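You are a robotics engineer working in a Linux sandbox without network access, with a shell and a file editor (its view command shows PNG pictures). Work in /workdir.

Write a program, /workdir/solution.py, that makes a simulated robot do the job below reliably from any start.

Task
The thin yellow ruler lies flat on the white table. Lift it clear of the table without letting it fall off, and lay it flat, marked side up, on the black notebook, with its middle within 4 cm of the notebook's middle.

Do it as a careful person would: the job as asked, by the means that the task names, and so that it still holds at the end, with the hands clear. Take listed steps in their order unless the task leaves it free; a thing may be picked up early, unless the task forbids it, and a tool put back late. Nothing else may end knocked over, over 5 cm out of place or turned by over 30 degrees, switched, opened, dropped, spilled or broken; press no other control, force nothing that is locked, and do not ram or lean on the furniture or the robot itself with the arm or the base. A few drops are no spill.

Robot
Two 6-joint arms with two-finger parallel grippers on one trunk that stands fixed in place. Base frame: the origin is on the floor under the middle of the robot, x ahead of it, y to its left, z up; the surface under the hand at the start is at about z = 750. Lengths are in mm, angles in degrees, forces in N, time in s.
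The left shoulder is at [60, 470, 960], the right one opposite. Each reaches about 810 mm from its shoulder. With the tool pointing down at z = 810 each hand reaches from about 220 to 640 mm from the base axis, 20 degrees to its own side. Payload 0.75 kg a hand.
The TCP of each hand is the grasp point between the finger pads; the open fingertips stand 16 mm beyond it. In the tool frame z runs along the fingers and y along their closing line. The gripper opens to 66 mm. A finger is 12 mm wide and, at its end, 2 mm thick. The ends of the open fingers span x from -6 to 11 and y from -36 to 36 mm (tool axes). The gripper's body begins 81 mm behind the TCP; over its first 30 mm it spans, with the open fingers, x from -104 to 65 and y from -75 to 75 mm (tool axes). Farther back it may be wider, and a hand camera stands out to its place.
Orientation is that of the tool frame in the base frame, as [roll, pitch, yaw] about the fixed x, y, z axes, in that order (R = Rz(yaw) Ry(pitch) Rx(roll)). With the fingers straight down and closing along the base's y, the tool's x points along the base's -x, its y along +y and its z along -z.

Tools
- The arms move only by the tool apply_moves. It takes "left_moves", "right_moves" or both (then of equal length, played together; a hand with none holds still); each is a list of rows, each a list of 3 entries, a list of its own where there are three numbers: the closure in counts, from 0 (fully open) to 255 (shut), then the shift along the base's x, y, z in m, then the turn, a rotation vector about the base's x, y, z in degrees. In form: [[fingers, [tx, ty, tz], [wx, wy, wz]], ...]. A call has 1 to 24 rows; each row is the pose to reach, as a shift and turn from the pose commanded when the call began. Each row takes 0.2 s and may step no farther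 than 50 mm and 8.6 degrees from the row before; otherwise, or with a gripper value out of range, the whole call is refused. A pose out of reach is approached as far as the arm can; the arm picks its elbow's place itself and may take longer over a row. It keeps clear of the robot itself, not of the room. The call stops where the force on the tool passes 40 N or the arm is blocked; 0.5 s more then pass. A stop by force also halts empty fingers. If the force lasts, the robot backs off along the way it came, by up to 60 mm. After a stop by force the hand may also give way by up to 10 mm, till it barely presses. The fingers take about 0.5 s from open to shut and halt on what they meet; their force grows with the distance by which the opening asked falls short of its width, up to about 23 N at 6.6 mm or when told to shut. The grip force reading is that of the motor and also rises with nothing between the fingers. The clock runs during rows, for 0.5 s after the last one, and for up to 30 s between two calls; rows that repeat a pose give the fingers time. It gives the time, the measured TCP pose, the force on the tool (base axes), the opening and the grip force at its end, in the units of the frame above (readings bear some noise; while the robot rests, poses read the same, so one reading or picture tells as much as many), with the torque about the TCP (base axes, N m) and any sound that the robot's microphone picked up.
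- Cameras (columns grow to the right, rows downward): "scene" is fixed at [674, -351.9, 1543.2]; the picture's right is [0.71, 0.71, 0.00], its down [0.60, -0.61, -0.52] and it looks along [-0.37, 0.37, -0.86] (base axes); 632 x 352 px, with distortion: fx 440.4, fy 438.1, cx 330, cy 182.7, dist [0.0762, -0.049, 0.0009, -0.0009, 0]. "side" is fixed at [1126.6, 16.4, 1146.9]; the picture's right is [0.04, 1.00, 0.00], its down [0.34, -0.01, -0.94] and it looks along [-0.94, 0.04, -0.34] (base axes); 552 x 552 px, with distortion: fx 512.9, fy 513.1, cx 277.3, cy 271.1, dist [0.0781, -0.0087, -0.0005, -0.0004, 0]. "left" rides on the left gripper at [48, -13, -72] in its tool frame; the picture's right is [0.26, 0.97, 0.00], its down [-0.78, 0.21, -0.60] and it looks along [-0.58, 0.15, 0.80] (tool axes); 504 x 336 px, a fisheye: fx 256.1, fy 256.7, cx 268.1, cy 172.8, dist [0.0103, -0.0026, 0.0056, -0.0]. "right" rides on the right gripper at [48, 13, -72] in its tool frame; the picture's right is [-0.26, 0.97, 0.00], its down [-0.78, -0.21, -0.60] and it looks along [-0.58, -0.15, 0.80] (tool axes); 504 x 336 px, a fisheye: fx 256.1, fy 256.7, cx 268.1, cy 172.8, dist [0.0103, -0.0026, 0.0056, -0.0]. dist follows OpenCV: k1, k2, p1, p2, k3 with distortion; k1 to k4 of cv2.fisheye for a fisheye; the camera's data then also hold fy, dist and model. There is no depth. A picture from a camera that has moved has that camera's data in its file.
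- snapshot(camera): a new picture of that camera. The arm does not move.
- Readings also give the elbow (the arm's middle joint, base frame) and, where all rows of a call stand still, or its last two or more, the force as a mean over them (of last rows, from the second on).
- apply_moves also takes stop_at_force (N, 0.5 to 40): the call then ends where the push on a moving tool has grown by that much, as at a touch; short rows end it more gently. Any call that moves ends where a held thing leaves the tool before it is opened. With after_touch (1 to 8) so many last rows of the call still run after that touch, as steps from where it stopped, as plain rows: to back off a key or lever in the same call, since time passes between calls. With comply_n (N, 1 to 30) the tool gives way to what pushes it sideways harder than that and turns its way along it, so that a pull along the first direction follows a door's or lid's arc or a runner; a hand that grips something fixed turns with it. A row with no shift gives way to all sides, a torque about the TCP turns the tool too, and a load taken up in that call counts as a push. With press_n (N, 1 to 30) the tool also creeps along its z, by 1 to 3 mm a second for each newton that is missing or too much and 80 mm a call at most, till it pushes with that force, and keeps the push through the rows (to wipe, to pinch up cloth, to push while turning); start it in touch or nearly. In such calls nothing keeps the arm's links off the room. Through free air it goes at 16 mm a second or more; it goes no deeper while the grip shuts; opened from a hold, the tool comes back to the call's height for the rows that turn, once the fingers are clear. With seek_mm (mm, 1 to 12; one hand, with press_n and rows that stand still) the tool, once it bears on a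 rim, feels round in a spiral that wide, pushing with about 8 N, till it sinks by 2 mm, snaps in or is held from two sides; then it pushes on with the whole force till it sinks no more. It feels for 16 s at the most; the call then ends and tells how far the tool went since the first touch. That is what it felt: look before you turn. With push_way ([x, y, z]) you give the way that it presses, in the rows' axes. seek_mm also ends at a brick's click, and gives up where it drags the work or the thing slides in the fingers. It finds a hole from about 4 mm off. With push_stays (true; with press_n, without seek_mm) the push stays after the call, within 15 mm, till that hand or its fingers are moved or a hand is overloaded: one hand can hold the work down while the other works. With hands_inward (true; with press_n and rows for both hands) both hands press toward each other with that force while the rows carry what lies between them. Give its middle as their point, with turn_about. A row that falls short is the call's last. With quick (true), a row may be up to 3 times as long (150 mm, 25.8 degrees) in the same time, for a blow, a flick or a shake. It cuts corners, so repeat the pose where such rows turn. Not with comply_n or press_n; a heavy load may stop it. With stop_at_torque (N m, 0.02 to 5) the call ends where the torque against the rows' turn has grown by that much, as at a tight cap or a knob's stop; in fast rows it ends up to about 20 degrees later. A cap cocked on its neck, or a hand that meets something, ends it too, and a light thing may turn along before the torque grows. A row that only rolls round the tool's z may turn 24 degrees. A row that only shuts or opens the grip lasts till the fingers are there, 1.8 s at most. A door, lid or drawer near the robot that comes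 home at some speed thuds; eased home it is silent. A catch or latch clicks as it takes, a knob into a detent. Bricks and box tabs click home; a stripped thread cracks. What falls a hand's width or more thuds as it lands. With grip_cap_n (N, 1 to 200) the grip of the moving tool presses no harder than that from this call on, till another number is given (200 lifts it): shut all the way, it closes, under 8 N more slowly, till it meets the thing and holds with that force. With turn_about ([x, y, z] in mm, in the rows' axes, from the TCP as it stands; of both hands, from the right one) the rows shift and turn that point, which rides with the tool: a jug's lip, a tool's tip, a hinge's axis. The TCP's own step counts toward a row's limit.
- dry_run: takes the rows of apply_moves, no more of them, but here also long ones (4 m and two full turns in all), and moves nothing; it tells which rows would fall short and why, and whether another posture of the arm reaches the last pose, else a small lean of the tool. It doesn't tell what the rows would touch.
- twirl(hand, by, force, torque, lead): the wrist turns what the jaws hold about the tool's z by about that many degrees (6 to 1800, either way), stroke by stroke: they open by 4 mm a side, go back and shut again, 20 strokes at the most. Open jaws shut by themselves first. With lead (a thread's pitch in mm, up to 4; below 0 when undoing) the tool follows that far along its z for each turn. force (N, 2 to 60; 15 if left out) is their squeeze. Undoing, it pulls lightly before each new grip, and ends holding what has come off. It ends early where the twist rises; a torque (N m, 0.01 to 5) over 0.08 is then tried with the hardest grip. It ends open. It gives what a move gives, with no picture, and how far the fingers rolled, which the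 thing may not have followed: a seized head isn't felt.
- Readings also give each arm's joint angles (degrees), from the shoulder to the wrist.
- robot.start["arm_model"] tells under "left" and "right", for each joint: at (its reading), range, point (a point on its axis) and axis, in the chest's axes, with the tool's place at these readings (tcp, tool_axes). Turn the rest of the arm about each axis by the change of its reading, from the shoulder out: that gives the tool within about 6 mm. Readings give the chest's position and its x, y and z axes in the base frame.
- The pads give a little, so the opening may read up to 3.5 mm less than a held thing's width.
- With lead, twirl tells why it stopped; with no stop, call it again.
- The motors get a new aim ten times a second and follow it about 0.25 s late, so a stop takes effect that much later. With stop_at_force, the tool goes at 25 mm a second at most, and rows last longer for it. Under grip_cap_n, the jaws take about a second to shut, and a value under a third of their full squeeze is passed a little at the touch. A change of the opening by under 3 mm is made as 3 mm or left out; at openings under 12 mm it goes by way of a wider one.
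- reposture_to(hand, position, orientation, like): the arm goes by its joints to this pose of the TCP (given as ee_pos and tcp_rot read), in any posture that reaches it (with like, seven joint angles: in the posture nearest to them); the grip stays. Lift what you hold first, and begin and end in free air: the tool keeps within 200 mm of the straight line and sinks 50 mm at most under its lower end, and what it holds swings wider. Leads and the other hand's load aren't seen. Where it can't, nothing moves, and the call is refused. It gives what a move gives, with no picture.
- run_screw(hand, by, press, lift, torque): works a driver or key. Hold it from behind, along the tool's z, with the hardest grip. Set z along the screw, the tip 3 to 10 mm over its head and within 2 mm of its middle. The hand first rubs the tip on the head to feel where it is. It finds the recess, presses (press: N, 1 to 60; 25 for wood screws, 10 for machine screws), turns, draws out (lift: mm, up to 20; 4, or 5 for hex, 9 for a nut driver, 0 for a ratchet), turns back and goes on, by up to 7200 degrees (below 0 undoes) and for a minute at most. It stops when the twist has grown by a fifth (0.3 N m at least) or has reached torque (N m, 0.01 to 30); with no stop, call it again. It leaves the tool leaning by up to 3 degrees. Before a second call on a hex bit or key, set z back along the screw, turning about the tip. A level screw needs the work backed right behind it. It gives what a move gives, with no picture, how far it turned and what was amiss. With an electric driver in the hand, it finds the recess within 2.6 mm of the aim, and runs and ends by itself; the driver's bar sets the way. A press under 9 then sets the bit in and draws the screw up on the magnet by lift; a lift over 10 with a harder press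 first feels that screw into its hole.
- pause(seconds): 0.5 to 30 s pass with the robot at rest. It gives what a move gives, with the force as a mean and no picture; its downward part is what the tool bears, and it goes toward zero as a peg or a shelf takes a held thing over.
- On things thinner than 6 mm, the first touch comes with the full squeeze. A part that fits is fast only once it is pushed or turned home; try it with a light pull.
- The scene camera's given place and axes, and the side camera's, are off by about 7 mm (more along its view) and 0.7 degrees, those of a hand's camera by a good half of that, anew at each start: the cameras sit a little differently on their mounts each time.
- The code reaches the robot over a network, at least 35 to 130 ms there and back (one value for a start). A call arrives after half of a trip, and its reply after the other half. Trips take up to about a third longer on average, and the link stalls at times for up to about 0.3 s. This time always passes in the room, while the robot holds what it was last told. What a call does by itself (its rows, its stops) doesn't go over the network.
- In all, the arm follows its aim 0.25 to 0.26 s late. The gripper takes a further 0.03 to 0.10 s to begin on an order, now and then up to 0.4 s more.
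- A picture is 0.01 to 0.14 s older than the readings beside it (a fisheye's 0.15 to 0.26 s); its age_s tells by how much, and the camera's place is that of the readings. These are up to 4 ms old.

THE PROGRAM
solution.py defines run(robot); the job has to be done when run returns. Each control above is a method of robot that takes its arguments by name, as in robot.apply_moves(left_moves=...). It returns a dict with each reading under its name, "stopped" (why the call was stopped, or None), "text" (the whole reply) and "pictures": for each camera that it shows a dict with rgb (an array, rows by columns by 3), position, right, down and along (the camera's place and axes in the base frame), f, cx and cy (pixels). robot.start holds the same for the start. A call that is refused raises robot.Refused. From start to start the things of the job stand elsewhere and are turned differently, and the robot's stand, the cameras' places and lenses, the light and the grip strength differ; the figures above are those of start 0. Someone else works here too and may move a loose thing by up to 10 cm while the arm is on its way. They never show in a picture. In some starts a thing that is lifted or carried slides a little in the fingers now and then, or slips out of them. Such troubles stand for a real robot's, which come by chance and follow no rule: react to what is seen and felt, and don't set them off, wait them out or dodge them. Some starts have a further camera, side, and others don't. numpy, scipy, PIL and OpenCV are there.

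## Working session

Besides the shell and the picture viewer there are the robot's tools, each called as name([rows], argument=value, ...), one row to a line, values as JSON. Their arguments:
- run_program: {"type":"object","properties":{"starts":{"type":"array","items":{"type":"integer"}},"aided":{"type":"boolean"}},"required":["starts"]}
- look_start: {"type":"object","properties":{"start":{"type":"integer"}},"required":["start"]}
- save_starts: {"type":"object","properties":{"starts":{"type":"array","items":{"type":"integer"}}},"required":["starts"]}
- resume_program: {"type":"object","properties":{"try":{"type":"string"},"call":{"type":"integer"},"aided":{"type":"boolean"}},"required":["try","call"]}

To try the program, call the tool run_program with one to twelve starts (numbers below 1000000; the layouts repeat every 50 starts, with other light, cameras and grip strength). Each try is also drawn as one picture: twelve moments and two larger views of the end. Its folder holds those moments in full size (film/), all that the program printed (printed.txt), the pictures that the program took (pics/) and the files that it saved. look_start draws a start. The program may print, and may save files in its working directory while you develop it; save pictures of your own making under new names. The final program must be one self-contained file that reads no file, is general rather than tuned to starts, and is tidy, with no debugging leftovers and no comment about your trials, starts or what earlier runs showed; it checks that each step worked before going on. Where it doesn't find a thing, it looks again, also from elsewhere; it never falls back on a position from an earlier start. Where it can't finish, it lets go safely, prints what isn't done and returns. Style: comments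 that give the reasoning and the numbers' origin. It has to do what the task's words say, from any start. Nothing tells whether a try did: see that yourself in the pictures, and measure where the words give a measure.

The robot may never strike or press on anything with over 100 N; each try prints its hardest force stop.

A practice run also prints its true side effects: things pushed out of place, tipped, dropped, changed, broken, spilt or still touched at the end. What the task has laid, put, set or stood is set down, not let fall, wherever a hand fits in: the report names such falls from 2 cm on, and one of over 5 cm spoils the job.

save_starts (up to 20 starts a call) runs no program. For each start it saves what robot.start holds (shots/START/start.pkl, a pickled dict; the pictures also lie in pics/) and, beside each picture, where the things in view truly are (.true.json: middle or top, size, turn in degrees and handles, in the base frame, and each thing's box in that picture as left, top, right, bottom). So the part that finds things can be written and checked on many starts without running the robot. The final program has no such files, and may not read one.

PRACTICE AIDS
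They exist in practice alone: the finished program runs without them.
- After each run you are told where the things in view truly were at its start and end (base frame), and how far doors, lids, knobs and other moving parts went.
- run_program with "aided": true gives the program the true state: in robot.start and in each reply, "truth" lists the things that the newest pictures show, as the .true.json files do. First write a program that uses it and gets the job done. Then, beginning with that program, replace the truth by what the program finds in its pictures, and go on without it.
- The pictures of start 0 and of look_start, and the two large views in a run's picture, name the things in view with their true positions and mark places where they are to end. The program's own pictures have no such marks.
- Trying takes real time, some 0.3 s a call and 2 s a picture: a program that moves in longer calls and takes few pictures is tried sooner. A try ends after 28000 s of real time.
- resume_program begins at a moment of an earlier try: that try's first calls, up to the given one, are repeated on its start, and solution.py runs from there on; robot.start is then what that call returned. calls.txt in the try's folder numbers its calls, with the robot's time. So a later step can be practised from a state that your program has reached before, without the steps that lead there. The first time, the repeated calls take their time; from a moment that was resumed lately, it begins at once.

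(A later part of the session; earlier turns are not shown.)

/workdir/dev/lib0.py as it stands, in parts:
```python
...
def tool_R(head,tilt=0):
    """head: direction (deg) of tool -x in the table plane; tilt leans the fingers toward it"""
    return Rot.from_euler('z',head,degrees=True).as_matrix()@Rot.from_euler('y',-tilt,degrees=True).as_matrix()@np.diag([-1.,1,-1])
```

run_program(starts=[0], aided=true)

```text
start 0: the program ran to its end; ended at 21 s after 27 calls; force stops 0; side effects: ruler is still touched; picture: runs/004_start0/film.png
truly, at the start (base frame, mm): ruler middle [464.0, 230.0, 751.0], turned 77.0 degrees; notebook middle [383.0, -137.0, 756.0], turned 63.0 degrees
truly, at the end (base frame, mm): ruler middle [459.0, 234.0, 761.0], turned 77.0 degrees; notebook middle [383.0, -137.0, 756.0], turned 63.0 degrees; muslin square middle [695.0, 155.0, 756.0], its own corners [[817.0, 35.0, 753.0], [826.0, 277.0, 761.0], [578.0, 276.0, 754.0], [552.0, 27.0, 756.0]], 100% lying open; top muslin square middle [696.0, 154.0, 757.0], its own corners [[817.0, 53.0, 757.0], [823.0, 268.0, 757.0], [586.0, 266.0, 758.0], [554.0, 24.0, 756.0]], 100% lying open; muslin square middle [702.0, 162.0, 751.0], its own corners [[849.0, 50.0, 751.0], [837.0, 277.0, 751.0], [573.0, 290.0, 751.0], [543.0, 29.0, 752.0]], 100% lying open; muslin square middle [699.0, 157.0, 754.0], its own corners [[833.0, 35.0, 753.0], [832.0, 287.0, 753.0], [571.0, 279.0, 752.0], [553.0, 23.0, 752.0]], 100% lying open; muslin square middle [706.0, 157.0, 755.0], its own corners [[832.0, 49.0, 755.0], [849.0, 269.0, 755.0], [583.0, 288.0, 754.0], [552.0, 19.0, 752.0]], 100% lying open; muslin square middle [706.0, 161.0, 753.0], its own corners [[845.0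, 42.0, 752.0], [834.0, 289.0, 752.0], [582.0, 290.0, 753.0], [555.0, 20.0, 752.0]], 100% lying open; muslin square middle [710.0, 165.0, 753.0], its own corners [[843.0, 50.0, 753.0], [849.0, 279.0, 751.0], [599.0, 290.0, 753.0], [541.0, 38.0, 751.0]], 100% lying open; muslin square middle [709.0, 161.0, 750.0], its own corners [[853.0, 42.0, 750.0], [845.0, 285.0, 750.0], [584.0, 290.0, 750.0], [547.0, 22.0, 751.0]], 100% lying open; muslin square middle [712.0, 157.0, 752.0], its own corners [[842.0, 37.0, 752.0], [852.0, 282.0, 750.0], [593.0, 286.0, 752.0], [556.0, 20.0, 751.0]], 100% lying open; pencil middle [370.0, 581.0, 754.0], turned 90.0 degrees
 227.9, 769.2] rot=[179.2, 0.2, 76.9] F=[0.1, -0.4, 5.6] M=[0.11, 0.33, 0.01] w=66.0 gf=0.0 q=[30.8, 39.2, 0.0, 89.2, -0.1, 50.9, -72.3] stop=None pics=[]
      truth [464.0, 230.0, 751.0] 77.0 0 [750.0, 753.0]
down         t=14.6 p=[467.3, 228.1, 766.6] rot=[179.2, 0.2, 76.9] F=[0.1, 0.0, 4.7] M=[0.13, 0.38, 0.0] w=66.0 gf=0.1 q=[30.8, 39.5, 0.0, 89.2, -0.1, 50.6, -72.3] stop=None pics=[]
      truth [464.0, 230.0, 751.0] 77.0 0 [750.0, 753.0]
down         t=15.4 p=[467.7, 227.9, 766.1] rot=[179.1, 0.2, 77.0] F=[-1.5, 1.9, 10.9] M=[0.14, 0.26, 0.06] w=65.3 gf=0.1 q=[30.8, 39.5, 0.0, 89.2, -0.2, 50.4, -72.2] stop=None pics=[]
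      truth [464.0, 230.0, 751.0] 77.0 0 [750.0, 753.0]
down         t=16.2 p=[468.1, 227.7, 766.0] rot=[178.9, 0.2, 77.1] F=[2.3, -0.7, 13.4] M=[0.21, 0.13, 0.15] w=64.7 gf=0.0 q=[30.8, 39.5, 0.0, 89.2, -0.2, 50.2, -72.1] stop=None pics=[]
      truth [464.0, 230.0, 751.0] 77.0 0 [750.0, 753.0]
down         t=17.1 p=[468.2, 227.7, 765.9] rot=[178.9, 0.2, 77.1] F=[-3.1, 2.2, 19.3] M=[0.39, 0.46, 0.15] w=64.5 gf=0.1 q=[30.8, 39.5, 0.0, 89.2, -0.2, 50.1, -72.0] stop=None pics=[]
      truth [464.0, 230.0, 751.0] 77.0 0 [750.0, 753.0]
grip         t=19.2 p=[468.0, 227.4, 765.8] rot=[178.8, 0.2, 77.1] F=[-8.0, 5.9, 17.9] M=[0.21, 0.5, 0.0] w=33.1 gf=22.9 q=[30.8, 39.5, 0.0, 89.2, -0.3, 50.1, -72.0] stop=None pics=[]
      truth [468.0, 229.0, 752.0] 77.0 0 [750.0, 753.0]
time_s: 19.2
left_ee_pos: [468.0, 227.4, 765.8]
left_tcp_rot: [178.8, 0.2, 77.1]
left_contact_force: [-8.0, 5.9, 17.9]
left_mean force: [-6.94, 5.09, 17.74]
left_moment: [0.21, 0.5, 0.0]
left_gripper_width: 33.1
left_gripper_force: 22.9
left_joint angles: [30.8, 39.5, 0.0, 89.2, -0.3, 50.1, -72.0]
left_elbow: [262.8, 349.2, 1153.0]
right_ee_pos: [282.8, -60.8, 1009.3]
right_tcp_rot: [-179.4, -0.5, -179.9]
right_contact_force: [1.2, 2.5, 0.5]
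right_mean force: [1.09, 2.56, 0.75]
right_moment: [-0.11, 0.07, 0.02]
right_gripper_width: 66.0
right_gripper_force: 0.1
right_joint angles: [61.4, 22.3, 0.0, 68.9, 0.2, 89.7, 61.3]
right_elbow: [140.9, -322.1, 1214.9]
left joints allow a turn about the tool's z of: [100.0, -240.0]
chest position: [-0.3, 0.1, 959.9]
chest axes: [[1.0, 0.0, 0.0003], [0.0, 1.0, 0.0001], [-0.0003, -0.0001, 1.0]]
lift         t=20.9 p=[459.1, 232.1, 774.6] rot=[-178.3, -0.7, 77.1] F=[2.0, -0.7, -9.0] M=[-0.2, -0.28, 0.01] w=33.1 gf=23.3 q=[30.8, 38.5, 0.0, 89.1, -0.3, 54.2, -72.0] stop=None pics=[]
      truth [459.0, 234.0, 760.0] 77.0 3 [757.0, 763.0]
```

```bash
cd /workdir; ls -R runs/004_start0; cat runs/004_start0/printed.txt | cut -c1-260 | head -70; cat runs/004_start0/calls.txt | cut -c1-200
```

```text
runs/004_start0:
calls.txt
film
film.png
log.pkl
pics
printed.txt
solution.py

runs/004_start0/film:
00_0s.png
01_0s.png
02_5s.png
03_5s.png
04_10s.png
05_10s.png
06_15s.png
07_15s.png
08_21s.png
09_21s.png
10_21s.png
11_21s.png

runs/004_start0/pics:
000_left.json
000_left.png
000_right.json
000_right.png
000_scene.json
000_scene.png
000_side.json
000_side.png
004_left.json
004_left.png
005_side.json
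005_side.png
007_left.json
007_left.png
008_side.json
008_side.png
023_left.json
023_left.png
024_side.json
024_side.png
026_left.json
026_left.png
027_side.json
027_side.png
030_left.json
030_left.png
031_side.json
031_side.png
[{'name': 'ruler', 'centre': [464.0, 230.0, 751.0], 'size': [312.0, 34.0, 3.0], 'yaw': 77.0, 'tilt': 0, 'foot_top_z': [750.0, 753.0]}, {'name': 'notebook', 'centre': [383.0, -137.0, 756.0], 'size': [155.0, 210.0, 13.0], 'yaw': 63.0, 'tilt': 0, 'foot_top_z': [7
-103.0
above        t=4.2 p=[458.1, 232.0, 852.2] rot=[-178.0, 0.5, 77.2] F=[-15.3, 7.6, 2.2] M=[0.29, 0.3, -0.04] w=66.0 gf=0.0 q=[30.4, 30.4, 0.0, 86.8, 1.1, 64.7, -72.9] stop=None pics=[]
      truth [464.0, 230.0, 751.0] 77.0 0 [750.0, 753.0]
time_s: 4.2
left_ee_pos: [458.1, 232.0, 852.2]
left_tcp_rot: [-178.0, 0.5, 77.2]
left_contact_force: [-15.3, 7.6, 2.2]
left_moment: [0.29, 0.3, -0.04]
left_gripper_width: 66.0
left_gripper_force: 0.0
left_joint angles: [30.4, 30.4, 0.0, 86.8, 1.1, 64.7, -72.9]
left_elbow: [234.9, 366.9, 1188.9]
right_ee_pos: [283.0, -60.4, 1009.8]
right_tcp_rot: [-179.4, -0.5, -179.9]
right_contact_force: [4.7, 7.2, 4.1]
right_moment: [-0.29, 0.11, -0.02]
right_gripper_width: 66.0
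right_gripper_force: 0.1
right_joint angles: [61.4, 22.3, 0.0, 68.7, 0.2, 89.8, 61.3]
right_elbow: [140.9, -322.1, 1214.9]
left joints allow a turn about the tool's z of: [100.0, -240.0]
chest position: [0.0, 0.1, 959.9]
chest axes: [[1.0, 0.0, 0.0], [0.0, 1.0, 0.0], [0.0, 0.0, 1.0]]
[{'name': 'ruler', 'centre': [464.0, 230.0, 751.0], 'size': [312.0, 34.0, 3.0], 'yaw': 77.0, 'tilt': 0, 'foot_top_z': [750.0, 753.0]}, {'name': 'notebook', 'centre': [383.0, -137.0, 756.0], 'size': [155.0, 210.0, 13.0], 'yaw': 63.0, 'tilt': 0, 'foot_top_z': [7
above        t=5.2 p=[465.6, 231.3, 850.5] rot=[180.0, 0.1, 76.9] F=[-10.0, 6.8, 2.0] M=[0.11, 0.39, 0.02] w=66.0 gf=0.0 q=[30.4, 30.6, 0.0, 86.7, 0.1, 62.7, -72.8] stop=None pics=[]
      truth [464.0, 230.0, 751.0] 77.0 0 [750.0, 753.0]
low          t=6.7 p=[467.7, 228.4, 794.8] rot=[179.1, 0.3, 76.9] F=[5.2, -1.7, 5.1] M=[0.11, 0.33, -0.01] w=66.0 gf=0.1 q=[30.7, 36.2, 0.0, 88.9, -0.1, 53.9, -72.4] stop=None pics=[]
      truth [464.0, 230.0, 751.0] 77.0 0 [750.0, 753.0]
down         t=7.8 p=[467.0, 228.6, 790.1] rot=[179.2, 0.2, 76.9] F=[-1.7, 1.0, 4.7] M=[0.14, 0.36, 0.03] w=66.0 gf=0.1 q=[30.7, 36.7, 0.0, 89.0, -0.1, 53.6, -72.4] stop=None pics=[]
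      truth [464.0, 230.0, 751.0] 77.0 0 [750.0, 753.0]
down         t=8.7 p=[467.2, 228.2, 787.5] rot=[179.2, 0.2, 76.9] F=[1.4, -0.6, 6.8] M=[0.11, 0.38, 0.02] w=66.0 gf=0.1 q=[30.7, 37.0, 0.0, 89.0, -0.1, 53.2, -72.3] stop=None pics=[]
      truth [464.0, 230.0, 751.0] 77.0 0 [750.0, 753.0]
down         t=9.5 p=[467.1, 228.1, 784.5] rot=[179.2, 0.2, 76.9] F=[0.8, -0.4, 6.6] M=[0.11, 0.37, 0.03] w=66.0 gf=0.1 q=[30.7, 37.4, 0.0, 89.0, -0.1, 52.8, -72.3] stop=None pics=[]
      truth [464.0, 230.0, 751.0] 77.0 0 [750.0, 753.0]
down         t=10.3 p=[467.1, 228.2, 781.7] rot=[179.2, 0.2, 76.9] F=[1.0, -0.1, 6.1] M=[0.14, 0.35, 0.06] w=66.0 gf=0.1 q=[30.7, 37.7, 0.0, 89.1, -0.1, 52.4, -72.3] stop=None pics=[]
      truth [464.0, 230.0, 751.0] 77.0 0 [750.0, 753.0]
down         t=11.2 p=[467.4, 228.0, 778.2] rot=[179.2, 0.2, 76.9] F=[0.1, -0.5, 4.9] M=[0.15, 0.33, 0.01] w=66.0 gf=0.0 q=[30.7, 38.1, 0.0, 89.1, -0.1, 52.0, -72.3] stop=None pics=[]
      truth [464.0, 230.0, 751.0] 77.0 0 [750.0, 753.0]
down         t=12.0 p=[467.3, 228.1, 775.9] rot=[179.2, 0.2, 76.9] F=[0.8, 0.4, 5.6] M=[0.16, 0.35, 0.05] w=66.0 gf=0.1 q=[30.7, 38.4, 0.0, 89.1, -0.1, 51.7, -72.3] stop=None pics=[]
      truth [464.0, 230.0, 751.0] 77.0 0 [750.0, 753.0]
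down         t=12.9 p=[467.4, 227.9, 772.5] rot=[179.2, 0.2, 76.9] F=[1.0, -0.5, 5.5] M=[0.14, 0.3, 0.0] w=66.0 gf=0.1 q=[30.7, 38.8, 0.0, 89.1, -0.1, 51.3, -72.3] stop=None pics=[]
      truth [464.0, 230.0, 751.0] 77.0 0 [750.0, 753.0]
down         t=13.7 p=[467.2, 227.9, 769.2] rot=[179.2, 0.2, 76.9] F=[0.1, -0.4, 5.6] M=[0.11, 0.33, 0.01] w=66.0 gf=0.0 q=[30.8, 39.2, 0.0, 89.2, -0.1, 50.9, -72.3] stop=None pics=[]
      truth [464.0, 230.0, 751.0] 77.0 0 [750.0, 753.0]
down         t=14.6 p=[467.3, 228.1, 766.6] rot=[179.2, 0.2, 76.9] F=[0.1, 0.0, 4.7] M=[0.13, 0.38, 0.0] w=66.0 gf=0.1 q=[30.8, 39.5, 0.0, 89.2, -0.1, 50.6, -72.3] stop=None pics=[]
      truth [464.0, 230.0, 751.0] 77.0 0 [750.0, 753.0]
down         t=15.4 p=[467.7, 227.9, 766.1] rot=[179.1, 0.2, 77.0] F=[-1.5, 1.9, 10.9] M=[0.14, 0.26, 0.06] w=65.3 gf=0.1 q=[30.8, 39.5, 0.0, 89.2, -0.2, 50.4, -72.2] stop=None pics=[]
      truth [464.0, 230.0, 751.0] 77.0 0 [750.0, 753.0]
down         t=16.2 p=[468.1, 227.7, 766.0] rot=[178.9, 0.2, 77.1] F=[2.3, -0.7, 13.4] M=[0.21, 0.13, 0.15] w=64.7 gf=0.0 q=[30.8, 39.5, 0.0, 89.2, -0.2, 50.2, -72.1] stop=None pics=[]
      truth [464.0, 230.0, 751.0] 77.0 0 [750.0, 753.0]
down         t=17.1 p=[468.2, 227.7, 765.9] rot=[178.9, 0.2, 77.1] F=[-3.1, 2.2, 19.3] M=[0.39, 0.46, 0.15] w=64.5 gf=0.1 q=[30.8, 39.5, 0.0, 89.2, -0.2, 50.1, -72.0] stop=None pics=[]
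      truth [464.0, 230.0, 751.0] 77.0 0 [750.0, 753.0]
grip         t=19.2 p=[468.0, 227.4, 765.8] rot=[178.8, 0.2, 77.1] F=[-8.0, 5.9, 17.9] M=[0.21, 0.5, 0.0] w=33.1 gf=22.9 q=[30.8, 39.5, 0.0, 89.2, -0.3, 50.1, -72.0] stop=None pics=[]
      truth [468.0, 229.0, 752.0] 77.0 0 [750.0, 753.0]
time_s: 19.2
left_ee_pos: [468.0, 227.4, 765.8]
left_tcp_rot: [178.8, 0.2, 77.1]
left_contact_force: [-8.0, 5.9, 17.9]
left_mean force: [-6.94, 5.09, 17.74]
left_moment: [0.21, 0.5, 0.0]
left_gripper_width: 33.1
left_gripper_force: 22.9
left_joint angles: [30.8, 39.5, 0.0, 89.2, -0.3, 50.1, -72.0]
left_elbow: [262.8, 349.2, 1153.0]
right_ee_pos: [282.8, -60.8, 1009.3]
right_tcp_rot: [-179.4, -0.5, -179.9]
right_contact_force: [1.2, 2.5, 0.5]
right_mean force: [1.09, 2.56, 0.75]
right_moment: [-0.11, 0.07, 0.02]
1 4.2 s apply_moves
2 5.2 s apply_moves
3 5.3 s snapshot
4 5.4 s snapshot
5 6.7 s apply_moves
6 6.8 s snapshot
7 7.0 s snapshot
8 7.8 s apply_moves
9 8.7 s apply_moves
10 9.5 s apply_moves
11 10.3 s apply_moves
12 11.2 s apply_moves
13 12.0 s apply_moves
14 12.9 s apply_moves
15 13.7 s apply_moves
16 14.6 s apply_moves
17 15.4 s apply_moves
18 16.2 s apply_moves
19 17.1 s apply_moves
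20 17.2 s snapshot
21 17.4 s snapshot
22 19.2 s apply_moves
23 19.3 s snapshot
24 19.5 s snapshot
25 20.9 s apply_moves
26 21.1 s snapshot
27 21.2 s snapshot
```

View /workdir/runs/004_start0/film.png

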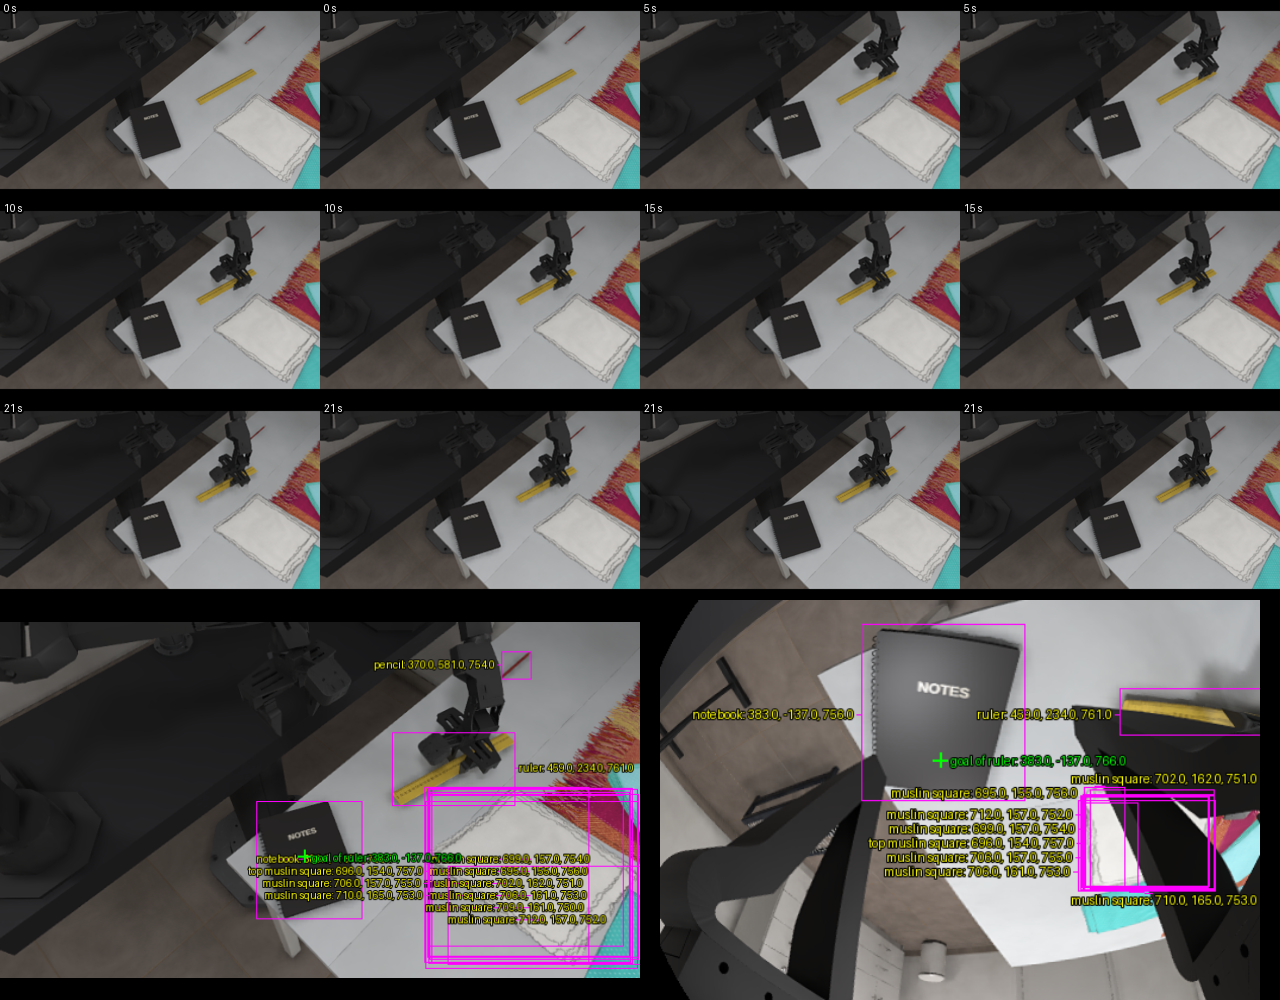

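```bash
cd /workdir; cat > dev/mont.py <<'E'
import sys,cv2,numpy as np
out=sys.argv[1]; cols=int(sys.argv[2]); sc=float(sys.argv[3]); ims=[]
for f in sys.argv[4:]:
    im=cv2.imread(f)
    if sc!=1: im=cv2.resize(im,None,fx=sc,fy=sc,interpolation=cv2.INTER_AREA if sc<1 else cv2.INTER_CUBIC)
    cv2.putText(im,'/'.join(f.split('/')[-3:]).replace('/pics',''),(5,15),0,0.5,(0,255,0),1); ims.append(im)
H=max(i.shape[0] for i in ims);W=max(i.shape[1] for i in ims)
rows=(len(ims)+cols-1)//cols
S=np.zeros((rows*H,cols*W,3),np.uint8)
for k,im in enumerate(ims): S[k//cols*H:k//cols*H+im.shape[0],k%cols*W:k%cols*W+im.shape[1]]=im
cv2.imwrite(out,S)
E
P=runs/004_start0/pics; python3 dev/mont.py view/a.png 3 1.2 $P/004_left.png $P/007_left.png $P/023_left.png $P/026_left.png $P/030_left.png $P/027_side.png
```

```text
(no output)
```

View /workdir/view/a.png

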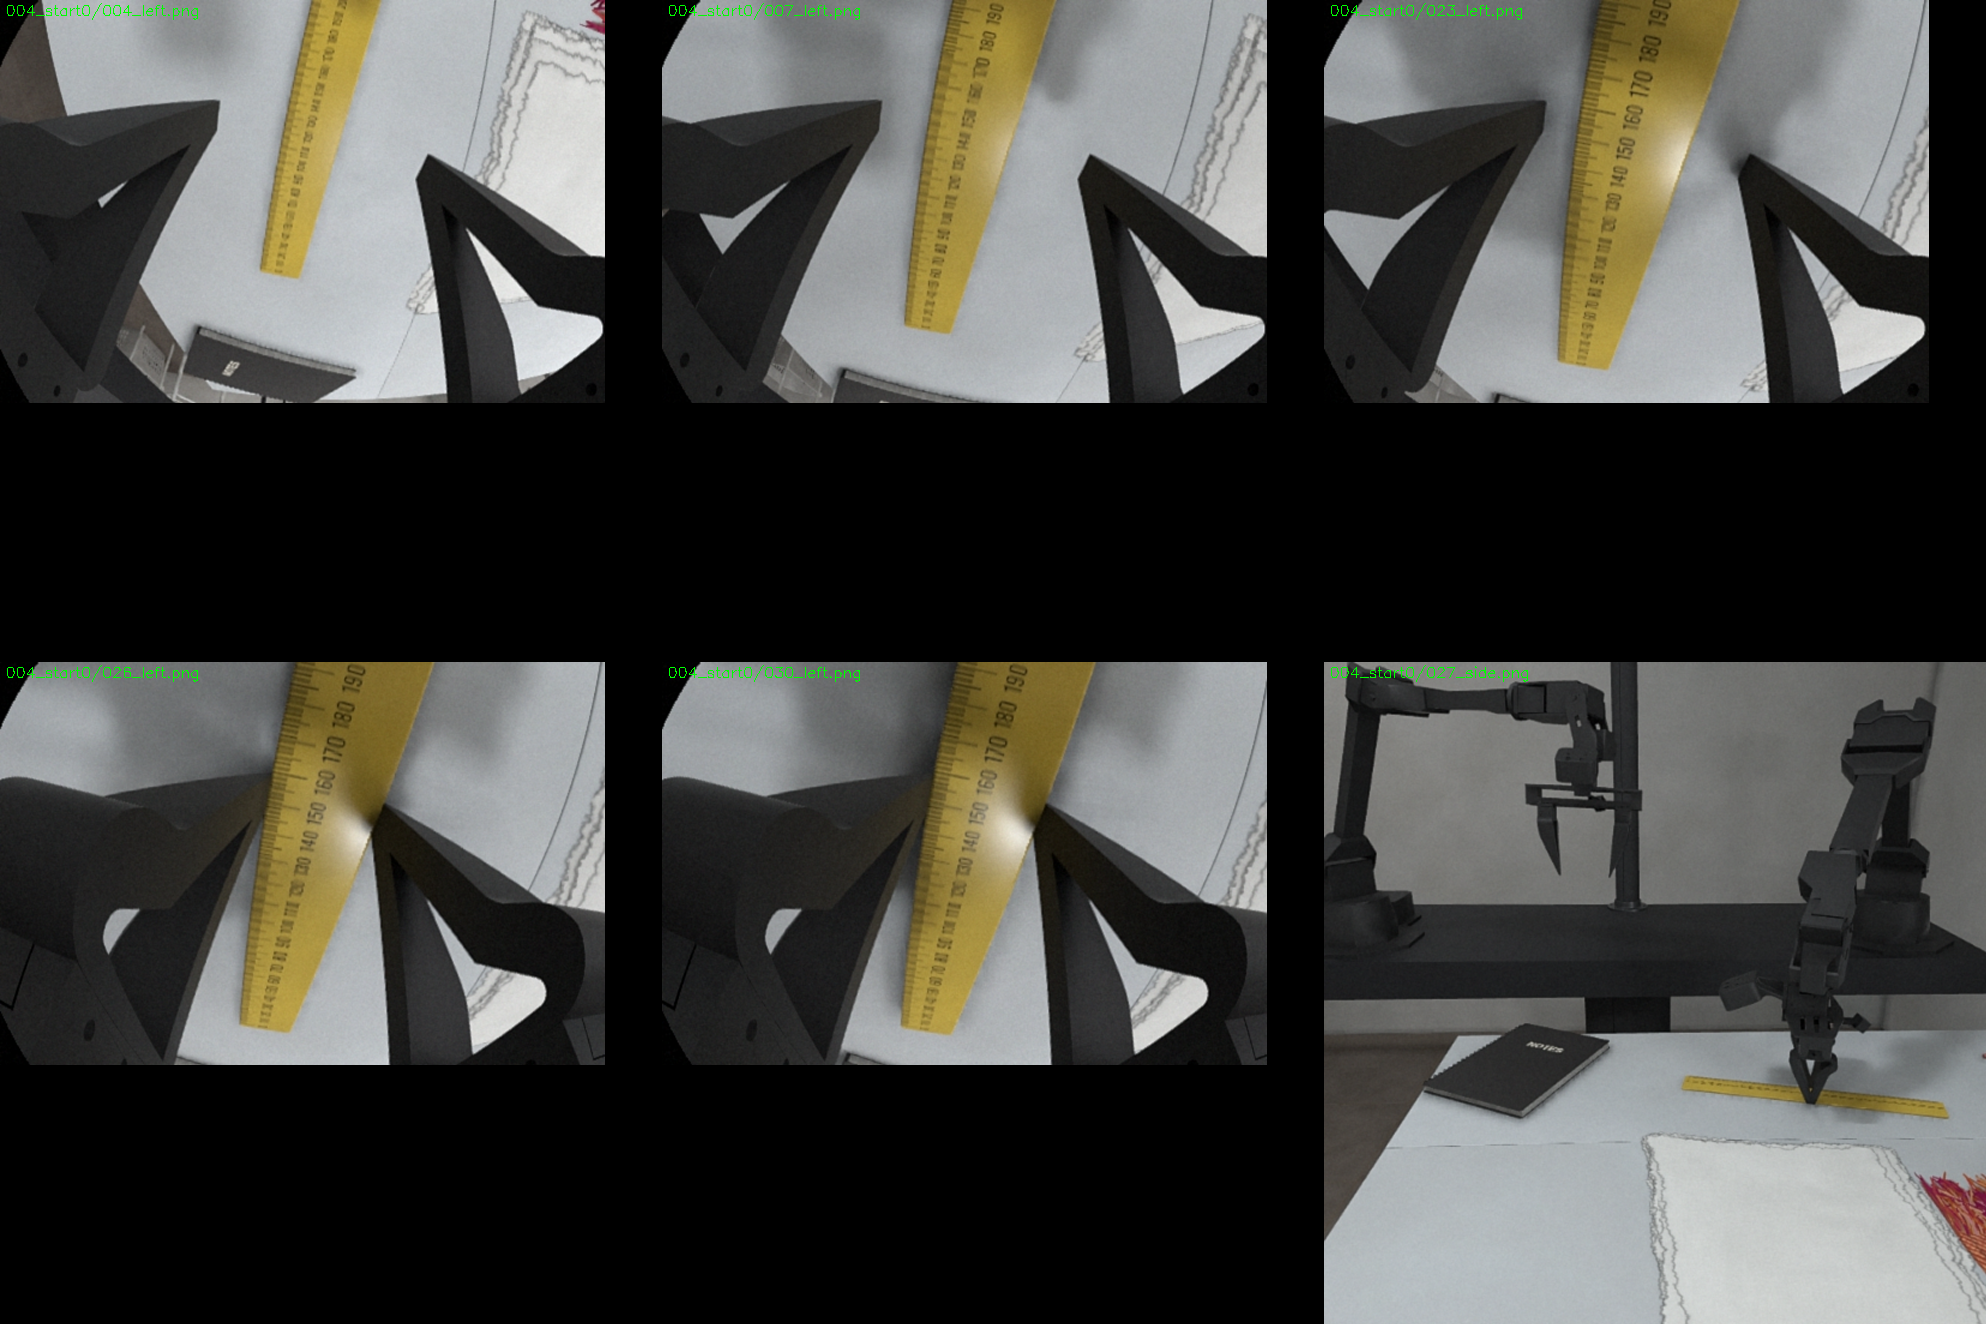

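```bash
cd /workdir; cat > dev/e2.py <<'E'
def run(robot):
    tr=robot.start['truth']
    T={t['name']:t for t in tr}
    c=np.array(T['ruler']['centre']); nb=np.array(T['notebook']['centre'])
    rng=np.random.default_rng(1)
    r=robot.start
    def pose(r,h): return np.array(r[h+'_ee_pos']),Rot.from_euler('xyz',r[h+'_tcp_rot'],degrees=True).as_matrix()
    cmd={h:pose(r,h) for h in('left','right')}
    log=[]
    def go(goal,snap=False):
        nonlocal r
        d={h:goal[h][0]-cmd[h][0] for h in cmd}; w={h:Rot.from_matrix(goal[h][1]@cmd[h][1].T).as_rotvec(degrees=True) for h in cmd}
        n=int(max(1,max(np.linalg.norm(v) for v in d.values())/25+1,max(np.linalg.norm(v) for v in w.values())/6+1))
        n=min(n,24)
        r=robot.apply_moves(**{h+'_moves':[[0,list(d[h]*(i+1)/n/1000),list(w[h]*(i+1)/n)] for i in range(n)] for h in cmd})
        cmd.update(goal)
        e=dict(cmd=dict(cmd),r={k:v for k,v in r.items() if k!='pictures'},pics={})
        if r['stopped']: print('STOP',r['text'])
        r2=robot.pause(seconds=1.0); e['r2']=r2
        if snap:
            for h in cmd: e['pics'][h]=robot.snapshot(camera=h)['pictures'][h]
        log.append(e)
    L0=np.array([400,230,900.]);R0=np.array([400,-170,900.])
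    go({'left':(L0,tool_R(-40)),'right':(R0,tool_R(40))},True)
    for k in range(24):
        sc=1 if k%3==0 else 0.2
        g={}
        if k%3==0:
            base={'left':(L0+rng.uniform(-1,1,3)*[50,50,40],-40+rng.uniform(-50,50),rng.uniform(0,35)),'right':(R0+rng.uniform(-1,1,3)*[50,50,40],40+rng.uniform(-50,50),rng.uniform(0,35))}
        for h in cmd:
            p,hd,tl=base[h]
            g[h]=(p+rng.uniform(-1,1,3)*15,Rot.from_rotvec(rng.uniform(-1,1,3)*3,degrees=True).as_matrix()@tool_R(hd,tl))
        go(g,k%3==0)
    pickle.dump(dict(log=log,start=robot.start),open('log.pkl','wb'))
E
cat dev/lib0.py dev/e2.py > solution.py
```

```text
(no output)
```

run_program(starts=[0,6,20], aided=true)

```text
start 0: the program ran to its end; ended at 80 s after 68 calls; force stops 0; side effects: none; picture: runs/005_start0/film.png
truly, at the start (base frame, mm): ruler middle [464.0, 230.0, 751.0], turned 77.0 degrees; notebook middle [383.0, -137.0, 756.0], turned 63.0 degrees
truly, at the end (base frame, mm): ruler middle [464.0, 230.0, 751.0], turned 77.0 degrees; notebook middle [383.0, -137.0, 756.0], turned 63.0 degrees; top muslin square middle [696.0, 154.0, 757.0], its own corners [[817.0, 53.0, 757.0], [823.0, 268.0, 757.0], [586.0, 266.0, 758.0], [554.0, 24.0, 756.0]], 100% lying open; muslin square middle [695.0, 155.0, 756.0], its own corners [[817.0, 35.0, 753.0], [826.0, 277.0, 761.0], [578.0, 276.0, 754.0], [552.0, 27.0, 756.0]], 100% lying open; muslin square middle [699.0, 157.0, 754.0], its own corners [[833.0, 35.0, 753.0], [832.0, 287.0, 753.0], [571.0, 279.0, 752.0], [553.0, 23.0, 752.0]], 100% lying open; muslin square middle [702.0, 162.0, 751.0], its own corners [[849.0, 50.0, 751.0], [837.0, 277.0, 751.0], [573.0, 290.0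, 751.0], [543.0, 29.0, 752.0]], 100% lying open; muslin square middle [706.0, 157.0, 755.0], its own corners [[832.0, 49.0, 755.0], [849.0, 269.0, 755.0], [583.0, 288.0, 754.0], [552.0, 19.0, 752.0]], 100% lying open; muslin square middle [706.0, 161.0, 753.0], its own corners [[845.0, 42.0, 752.0], [834.0, 289.0, 752.0], [582.0, 290.0, 753.0], [555.0, 20.0, 752.0]], 100% lying open; muslin square middle [710.0, 165.0, 753.0], its own corners [[843.0, 50.0, 753.0], [849.0, 279.0, 751.0], [599.0, 290.0, 753.0], [541.0, 38.0, 751.0]], 100% lying open; muslin square middle [709.0, 161.0, 750.0], its own corners [[853.0, 42.0, 750.0], [845.0, 285.0, 750.0], [584.0, 290.0, 750.0], [547.0, 22.0, 751.0]], 100% lying open; muslin square middle [712.0, 157.0, 752.0], its own corners [[842.0, 37.0, 752.0], [852.0, 282.0, 750.0], [593.0, 286.0, 752.0], [556.0, 20.0, 751.0]], 100% lying open; pencil middle [370.0, 581.0, 754.0], turned 90.0 degrees

start 6: the program ran to its end; ended at 76 s after 68 calls; force stops 0; side effects: none; picture: runs/005_start6/film.png
truly, at the start (base frame, mm): ruler middle [379.0, 225.0, 751.0], turned -66.0 degrees; notebook middle [420.0, -103.0, 756.0], turned -162.0 degrees; top muslin square middle [696.0, 154.0, 757.0], its own corners [[817.0, 53.0, 757.0], [823.0, 268.0, 757.0], [586.0, 266.0, 758.0], [554.0, 24.0, 756.0]], 100% lying open; muslin square middle [695.0, 155.0, 756.0], its own corners [[817.0, 35.0, 753.0], [826.0, 277.0, 761.0], [578.0, 276.0, 754.0], [552.0, 27.0, 756.0]], 100% lying open; pencil middle [454.0, 550.0, 754.0], turned 90.0 degrees; muslin square middle [699.0, 157.0, 754.0], its own corners [[833.0, 35.0, 753.0], [832.0, 287.0, 753.0], [571.0, 279.0, 752.0], [553.0, 23.0, 752.0]], 100%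 lying open; muslin square middle [702.0, 162.0, 751.0], its own corners [[849.0, 50.0, 751.0], [837.0, 277.0, 751.0], [573.0, 290.0, 751.0], [543.0, 29.0, 752.0]], 100% lying open; muslin square middle [706.0, 157.0, 755.0], its own corners [[832.0, 49.0, 755.0], [849.0, 269.0, 755.0], [583.0, 288.0, 754.0], [552.0, 19.0, 752.0]], 100% lying open; muslin square middle [706.0, 161.0, 753.0], its own corners [[845.0, 42.0, 752.0], [834.0, 289.0, 752.0], [582.0, 290.0, 753.0], [555.0, 20.0, 752.0]], 100% lying open; muslin square middle [710.0, 165.0, 753.0], its own corners [[843.0, 50.0, 753.0], [849.0, 279.0, 751.0], [599.0, 290.0, 753.0], [541.0, 38.0, 751.0]], 100% lying open; muslin square middle [712.0, 157.0, 752.0], its own corners [[842.0, 37.0, 752.0], [852.0, 282.0, 750.0], [593.0, 286.0, 752.0], [556.0, 20.0, 751.0]], 100% lying open
truly, at the end (base frame, mm): ruler middle [379.0, 225.0, 751.0], turned -66.0 degrees; notebook middle [420.0, -103.0, 756.0], turned -162.0 degrees; top muslin square middle [696.0, 154.0, 757.0], its own corners [[817.0, 53.0, 757.0], [823.0, 268.0, 757.0], [586.0, 266.0, 758.0], [554.0, 24.0, 756.0]], 100% lying open; muslin square middle [695.0, 155.0, 756.0], its own corners [[817.0, 35.0, 753.0], [826.0, 277.0, 761.0], [578.0, 276.0, 754.0], [552.0, 27.0, 756.0]], 100% lying open; muslin square middle [699.0, 157.0, 754.0], its own corners [[833.0, 35.0, 753.0], [832.0, 287.0, 753.0], [571.0, 279.0, 752.0], [553.0, 23.0, 752.0]], 100% lying open; muslin square middle [702.0, 162.0, 751.0], its own corners [[849.0, 50.0, 751.0], [837.0, 277.0, 751.0], [573.0, 290.0, 751.0], [543.0, 29.0, 752.0]], 100% lying open; muslin square middle [706.0, 157.0, 755.0], its own corners [[832.0, 49.0, 755.0], [849.0, 269.0, 755.0], [583.0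, 288.0, 754.0], [552.0, 19.0, 752.0]], 100% lying open; muslin square middle [706.0, 161.0, 753.0], its own corners [[845.0, 42.0, 752.0], [834.0, 289.0, 752.0], [582.0, 290.0, 753.0], [555.0, 20.0, 752.0]], 100% lying open; muslin square middle [710.0, 165.0, 753.0], its own corners [[843.0, 50.0, 753.0], [849.0, 279.0, 751.0], [599.0, 290.0, 753.0], [541.0, 38.0, 751.0]], 100% lying open; muslin square middle [712.0, 157.0, 752.0], its own corners [[842.0, 37.0, 752.0], [852.0, 282.0, 750.0], [593.0, 286.0, 752.0], [556.0, 20.0, 751.0]], 100% lying open; pencil middle [454.0, 550.0, 754.0], turned 90.0 degrees

start 20: the program ran to its end; ended at 73 s after 68 calls; force stops 0; side effects: none; picture: runs/005_start20/film.png
truly, at the start (base frame, mm): ruler middle [404.0, 221.0, 751.0], turned 116.0 degrees; notebook middle [476.0, -78.0, 756.0], turned 176.0 degrees; pencil middle [370.0, 554.0, 754.0], turned 90.0 degrees; top muslin square middle [696.0, 204.0, 757.0], its own corners [[817.0, 103.0, 757.0], [823.0, 318.0, 757.0], [586.0, 316.0, 758.0], [554.0, 74.0, 756.0]], 100% lying open; muslin square middle [695.0, 205.0, 756.0], its own corners [[817.0, 85.0, 753.0], [826.0, 327.0, 761.0], [578.0, 326.0, 754.0], [552.0, 77.0, 756.0]], 100% lying open; muslin square middle [699.0, 207.0, 754.0], its own corners [[833.0, 85.0, 753.0], [832.0, 337.0, 753.0], [571.0, 329.0, 752.0], [553.0, 73.0, 752.0]], 100% lying open; muslin square middle [702.0, 212.0, 751.0], its own corners [[849.0, 100.0, 751.0], [837.0, 327.0, 751.0], [573.0, 340.0, 751.0], [543.0, 79.0, 752.0]], 100% lying open; muslin square middle [706.0, 207.0, 755.0], its own corners [[832.0, 99.0, 755.0], [849.0, 319.0, 755.0], [583.0, 338.0, 754.0], [552.0, 69.0, 752.0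]], 100% lying open; muslin square middle [706.0, 211.0, 753.0], its own corners [[845.0, 92.0, 752.0], [834.0, 339.0, 752.0], [582.0, 340.0, 753.0], [555.0, 70.0, 752.0]], 100% lying open; muslin square middle [710.0, 215.0, 753.0], its own corners [[843.0, 100.0, 753.0], [849.0, 329.0, 751.0], [599.0, 340.0, 753.0], [541.0, 88.0, 751.0]], 100% lying open; muslin square middle [709.0, 211.0, 750.0], its own corners [[853.0, 92.0, 750.0], [845.0, 335.0, 750.0], [584.0, 340.0, 750.0], [547.0, 72.0, 751.0]], 100% lying open; muslin square middle [712.0, 207.0, 752.0], its own corners [[842.0, 87.0, 752.0], [852.0, 332.0, 750.0], [593.0, 336.0, 752.0], [556.0, 70.0, 751.0]], 100% lying open
truly, at the end (base frame, mm): ruler middle [404.0, 221.0, 751.0], turned 116.0 degrees; notebook middle [476.0, -78.0, 756.0], turned 176.0 degrees; top muslin square middle [696.0, 204.0, 757.0], its own corners [[817.0, 103.0, 757.0], [823.0, 318.0, 757.0], [586.0, 316.0, 758.0], [554.0, 74.0, 756.0]], 100% lying open; muslin square middle [695.0, 205.0, 756.0], its own corners [[817.0, 85.0, 753.0], [826.0, 327.0, 761.0], [578.0, 326.0, 754.0], [552.0, 77.0, 756.0]], 100% lying open; muslin square middle [699.0, 207.0, 754.0], its own corners [[833.0, 85.0, 753.0], [832.0, 337.0, 753.0], [571.0, 329.0, 752.0], [553.0, 73.0, 752.0]], 100% lying open; muslin square middle [702.0, 212.0, 751.0], its own corners [[849.0, 100.0, 751.0], [837.0, 327.0, 751.0], [573.0, 340.0, 751.0], [543.0, 79.0, 752.0]], 100% lying open; muslin square middle [706.0, 207.0, 755.0], its own corners [[832.0, 99.0, 755.0], [849.0, 319.0, 755.0], [583.0, 338.0, 754.0], [552.0, 69.0, 752.0]], 100% lying open; muslin square middle [706.0, 211.0, 753.0], its own corners [[845.0, 92.0, 752.0], [834.0, 339.0,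 752.0], [582.0, 340.0, 753.0], [555.0, 70.0, 752.0]], 100% lying open; muslin square middle [710.0, 215.0, 753.0], its own corners [[843.0, 100.0, 753.0], [849.0, 329.0, 751.0], [599.0, 340.0, 753.0], [541.0, 88.0, 751.0]], 100% lying open; muslin square middle [709.0, 211.0, 750.0], its own corners [[853.0, 92.0, 750.0], [845.0, 335.0, 750.0], [584.0, 340.0, 750.0], [547.0, 72.0, 751.0]], 100% lying open; muslin square middle [712.0, 207.0, 752.0], its own corners [[842.0, 87.0, 752.0], [852.0, 332.0, 750.0], [593.0, 336.0, 752.0], [556.0, 70.0, 751.0]], 100% lying open; pencil middle [370.0, 554.0, 754.0], turned 90.0 degrees
```

```bash
cd /workdir; cat > dev/kin.py <<'E'
import numpy as np
from scipy.spatial.transform import Rotation as Rot
J=[0,1,3,4,5,6]
class Kin:
    def __init__(s,start,side):
        m=start['arm_model'][side]; o=np.array(start['chest position'])
        s.at=np.array(m['at'])[J]; s.pt=np.array(m['point'])[J]+o; s.ax=np.array(m['axis'])[J]; s.ax/=np.linalg.norm(s.ax,axis=1)[:,None]
        s.rng=np.array(m['range'])[J]; s.tcp=np.array(m['tcp'])+o; s.R0=Rot.from_matrix(np.array(m['tool_axes']).T).as_matrix()
    def fk(s,q,jac=False):
        R=np.eye(3);t=np.zeros(3);P=[];A=[]
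        for a,p,d in zip(s.ax,s.pt,np.radians(q-s.at)):
            P.append(R@p+t);A.append(R@a)
            Ri=Rot.from_rotvec(a*d).as_matrix(); t=R@(p-Ri@p)+t; R=R@Ri
        p=R@s.tcp+t
        if jac:
            A=np.array(A);return p,R@s.R0,np.vstack([np.cross(A,p-np.array(P)).T*np.pi/180,A.T])
        return p,R@s.R0
    def ik(s,p,R,q):
        q=np.array(q,float)
        for i in range(50):
            p1,R1,Jm=s.fk(q,True)
            e=np.r_[p-p1,Rot.from_matrix(R@R1.T).as_rotvec(degrees=True)]
            if np.abs(e).max()<1e-3: break
            q+=np.clip(np.linalg.solve(Jm.T@Jm+1e-3*np.eye(6),Jm.T@e),-15,15)
        return q
E
cat > dev/an2.py <<'E'
import pickle,sys,numpy as np
sys.path.insert(0,'dev')
from kin import *
np.set_printoptions(precision=1,suppress=True,linewidth=200)
import matplotlib
E
python3 -c "import matplotlib" ; cat > dev/an2.py <<'E'
import pickle,sys,numpy as np
sys.path.insert(0,'dev')
from kin import *
np.set_printoptions(precision=1,suppress=True,linewidth=200,formatter={'float':lambda v:f'{v:6.1f}'})
for run in sys.argv[1:]:
  D=pickle.load(open(f'runs/{run}/log.pkl','rb'))
  for h in('left','right'):
    K=Kin(D['start'],h); qp=K.at
    E=[];DQ=[];FE=[]
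    for e in D['log']:
        r=e['r'];q=np.array(r[h+'_joint angles'])[J];q2=np.array(e['r2'][h+'_joint angles'])[J]
        p,R=K.fk(q);Rm=Rot.from_euler('xyz',r[h+'_tcp_rot'],degrees=True).as_matrix()
        qc=K.ik(*e['cmd'][h],q); qm=K.ik(np.array(r[h+'_ee_pos']),Rm,q)
        FE.append(np.r_[p-r[h+'_ee_pos'],Rot.from_matrix(R@Rm.T).as_rotvec(degrees=True)])
        if run==sys.argv[1] and h=='left': print('dq',q-qp,'cmd-meas',qc-qm,'creep',q2-q)
        E.append(qc-qm);DQ.append(q-qp);qp=q2
    E=np.array(E);DQ=np.array(DQ)
    print(run,h,'fk err max',np.abs(FE).max(0))
    print('   +',np.array([E[DQ[:,j]>.5,j].mean() for j in range(6)]),np.array([E[DQ[:,j]>.5,j].std() for j in range(6)]))
    print('   -',np.array([E[DQ[:,j]<-.5,j].mean() for j in range(6)]),np.array([E[DQ[:,j]<-.5,j].std() for j in range(6)]))
E
python3 dev/an2.py 005_start0 005_start6 005_start20
```

```text
dq [ -15.7    5.0   12.9    1.0  -18.8  -55.7] cmd-meas [   0.1    0.7    0.4   -0.9   -0.9    0.3] creep [  -0.1    0.0    0.3    0.0   -0.4   -0.4]
dq [  -1.6   -2.5   14.8  -12.4  -18.8   50.0] cmd-meas [   0.0   -0.9    0.0   -0.7   -0.4    1.1] creep [   0.0    0.0    0.1   -0.3   -0.1    0.4]
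dq [  -1.7   -3.9    1.1    2.6    2.6   -4.7] cmd-meas [  -0.1   -0.9    0.0   -0.5    0.2    0.5] creep [   0.0   -0.2    0.1    0.2    0.1   -0.1]
dq [  -0.6    1.0    2.1    0.2   -6.0   -1.1] cmd-meas [  -0.0    1.6   -0.4   -0.4   -0.1    0.4] creep [   0.0    0.0    0.1    0.0   -0.1    0.0]
dq [   3.5   -3.7    5.7  -10.3  -12.7   -0.6] cmd-meas [   0.4   -0.6   -0.1   -1.4   -0.3    1.4] creep [   0.0    0.0    0.1    0.0   -0.1    0.0]
dq [  -0.6    1.3    0.0    2.4   -0.1   -0.3] cmd-meas [   0.1    1.5   -1.0   -1.0    0.2    1.4] creep [   0.0    0.2    0.0    0.1    0.0    0.0]
dq [   2.1    0.0   -1.8    2.9    2.3   -2.2] cmd-meas [   0.4   -0.3   -1.1   -1.0    0.0    1.3] creep [   0.0   -0.1   -0.1    0.2    0.0   -0.1]
dq [   2.6   11.0  -24.0   16.3   28.0  -48.1] cmd-meas [   0.5    1.0   -1.0   -1.1    0.0    0.9] creep [   0.0    0.1   -0.2    0.1    0.1   -0.1]
dq [   2.0    2.6   -1.6   -0.1    0.1    3.4] cmd-meas [   0.5    0.7   -0.7   -1.1   -0.5    1.1] creep [   0.0    0.1   -0.1    0.0    0.0    0.0]
dq [   1.7   -0.9    4.9   -1.0   -4.3    2.6] cmd-meas [   0.7   -1.7    0.6   -1.4   -1.0    1.6] creep [   0.1   -0.4    0.6   -0.1   -0.4    0.2]
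dq [  -8.0   -1.8    1.9   -0.2   -3.4    0.3] cmd-meas [   0.2   -1.4    0.3   -1.1   -0.9    1.1] creep [  -0.1   -0.1    0.1    0.0    0.0    0.0]
dq [  -2.5   -0.9    3.2    0.1   -0.6   -5.7] cmd-meas [   0.3   -1.1   -0.0   -1.1   -0.5    1.0] creep [  -0.1   -0.1    0.3    0.0   -0.1   -0.1]
dq [   1.7    0.0    0.0   -0.9   -4.1    3.0] cmd-meas [   0.7    0.7   -0.9   -1.8   -0.6    2.0] creep [   0.0    0.0   -0.1    0.0   -0.1    0.0]
dq [   2.2  -22.5   20.7   24.6  -12.8  -39.6] cmd-meas [   0.9   -1.1    0.8   -1.1   -2.1    1.3] creep [   0.0   -0.1    0.2    0.4    0.0   -0.2]
dq [  -0.1   -0.1   -2.0   -1.5   -0.1    5.0] cmd-meas [   0.7   -0.1   -0.5   -2.1   -1.9    2.4] creep [  -0.1    0.0   -0.2   -0.1   -0.1    0.3]
dq [  -0.6    1.5   -0.3   -2.7    1.0   -1.5] cmd-meas [   0.8    0.9   -0.2   -2.4   -1.7    2.1] creep [   0.0    0.1   -0.1   -0.3    0.0    0.0]
dq [  18.8    7.5    4.2  -71.9    3.5  140.3] cmd-meas [  -0.1    1.5   -1.2    0.2    0.3    0.3] creep [   0.0    0.1   -0.1    0.0    0.1    0.0]
dq [  -2.2    0.0    0.9   -2.8   -3.0    0.6] cmd-meas [  -0.4    0.2    0.0   -0.7   -0.3    0.8] creep [  -0.2    0.0    0.2   -0.2   -0.2    0.0]
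dq [   0.0    4.2   -8.1    9.4    6.0   -9.7] cmd-meas [   0.0    1.3   -1.2    0.4    0.4   -0.1] creep [   0.0    0.1   -0.1    0.2    0.0   -0.1]
dq [ -28.1    9.9  -18.4   61.0    9.3 -154.7] cmd-meas [   0.3    0.4   -0.0   -1.0   -1.6    0.5] creep [   0.0    0.1   -0.2    0.0    0.1   -0.1]
dq [   3.3    0.1    1.9    1.3   -2.0    4.6] cmd-meas [   0.6    0.4    0.7   -0.9   -1.8    1.2] creep [   0.0    0.0    0.0    0.0    0.2    0.1]
dq [  -2.2    0.0    0.3    1.7   -0.3   -0.3] cmd-meas [   0.3   -1.2    0.9   -0.8   -2.2    0.5] creep [   0.0    0.0    0.0    0.0    0.0    0.0]
dq [   4.9    7.4  -14.9    2.4    7.8   -3.8] cmd-meas [   0.5    0.3   -0.2   -0.7   -1.3    0.3] creep [   0.1    0.1   -0.3    0.0    0.1    0.0]
dq [   0.0   -2.5    6.3    0.8   -6.0    0.7] cmd-meas [   0.6   -2.2    1.3   -0.7   -2.6    0.9] creep [   0.0   -0.2    0.4    0.1   -0.2    0.0]
dq [  -2.1   -0.1   -0.6    5.4    4.5   -7.2] cmd-meas [   0.3   -0.7   -0.0   -0.3   -1.6   -0.0] creep [   0.0    0.0   -0.1    0.1    0.0   -0.1]
005_start0 left fk err max [   0.4    0.5    0.6    0.1    0.1    0.1]
   + [   0.5    1.0    0.2   -0.7   -0.6    1.3] [   0.2    0.4    0.6    0.4    0.9    0.6]
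   - [   0.2   -1.2   -0.6   -1.3   -1.0    0.8] [   0.3    0.5    0.5    0.8    0.7    0.6]
005_start0 right fk err max [   0.4    0.5    0.8    0.1    0.1    0.1]
   + [   0.6    1.0    0.2   -1.1   -0.2    1.6] [   0.2    0.4    0.6    0.5    0.8    0.8]
   - [   0.2   -0.7   -0.7   -1.5   -0.5    1.1] [   0.2    0.5    0.5    0.8    0.9    0.6]
005_start6 left fk err max [   0.6    0.6    0.5    0.1    0.1    0.1]
   + [   0.5    0.9    0.1   -0.6   -0.3    1.0] [   0.3    0.4    0.6    0.7    0.8    0.9]
   - [   0.0   -1.2   -0.8   -0.9   -0.7    0.6] [   0.3    0.5    0.4    1.1    0.7    0.7]
005_start6 right fk err max [   0.5    0.6    0.7    0.1    0.1    0.1]
   + [   0.5    0.6    0.9   -1.2   -0.5    1.6] [   0.2    0.5    0.8    0.5    0.7    0.8]
   - [   0.2   -1.0   -0.1   -1.6   -0.8    1.1] [   0.1    0.5    0.6    0.8    1.0    0.6]
005_start20 left fk err max [   0.8    0.6    0.7    0.1    0.1    0.1]
   + [   0.5    0.7    0.4   -0.5   -0.4    0.8] [   0.2    0.4    0.6    0.5    0.6    0.8]
   - [  -0.0   -1.3   -0.5   -0.7   -0.9    0.3] [   0.3    0.6    0.4    0.9    0.7    0.4]
005_start20 right fk err max [   0.8    0.6    0.5    0.1    0.1    0.1]
   + [   0.5    1.0    0.3   -1.0   -0.1    1.2] [   0.2    0.4    0.7    0.6    0.8    0.7]
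   - [   0.2   -0.7   -0.8   -1.1   -0.5    0.9] [   0.2    0.5    0.5    0.7    0.8    0.6]Traceback (most recent call last):
  File "<string>", line 1, in <module>
    import matplotlib
ModuleNotFoundError: No module named 'matplotlib'
```

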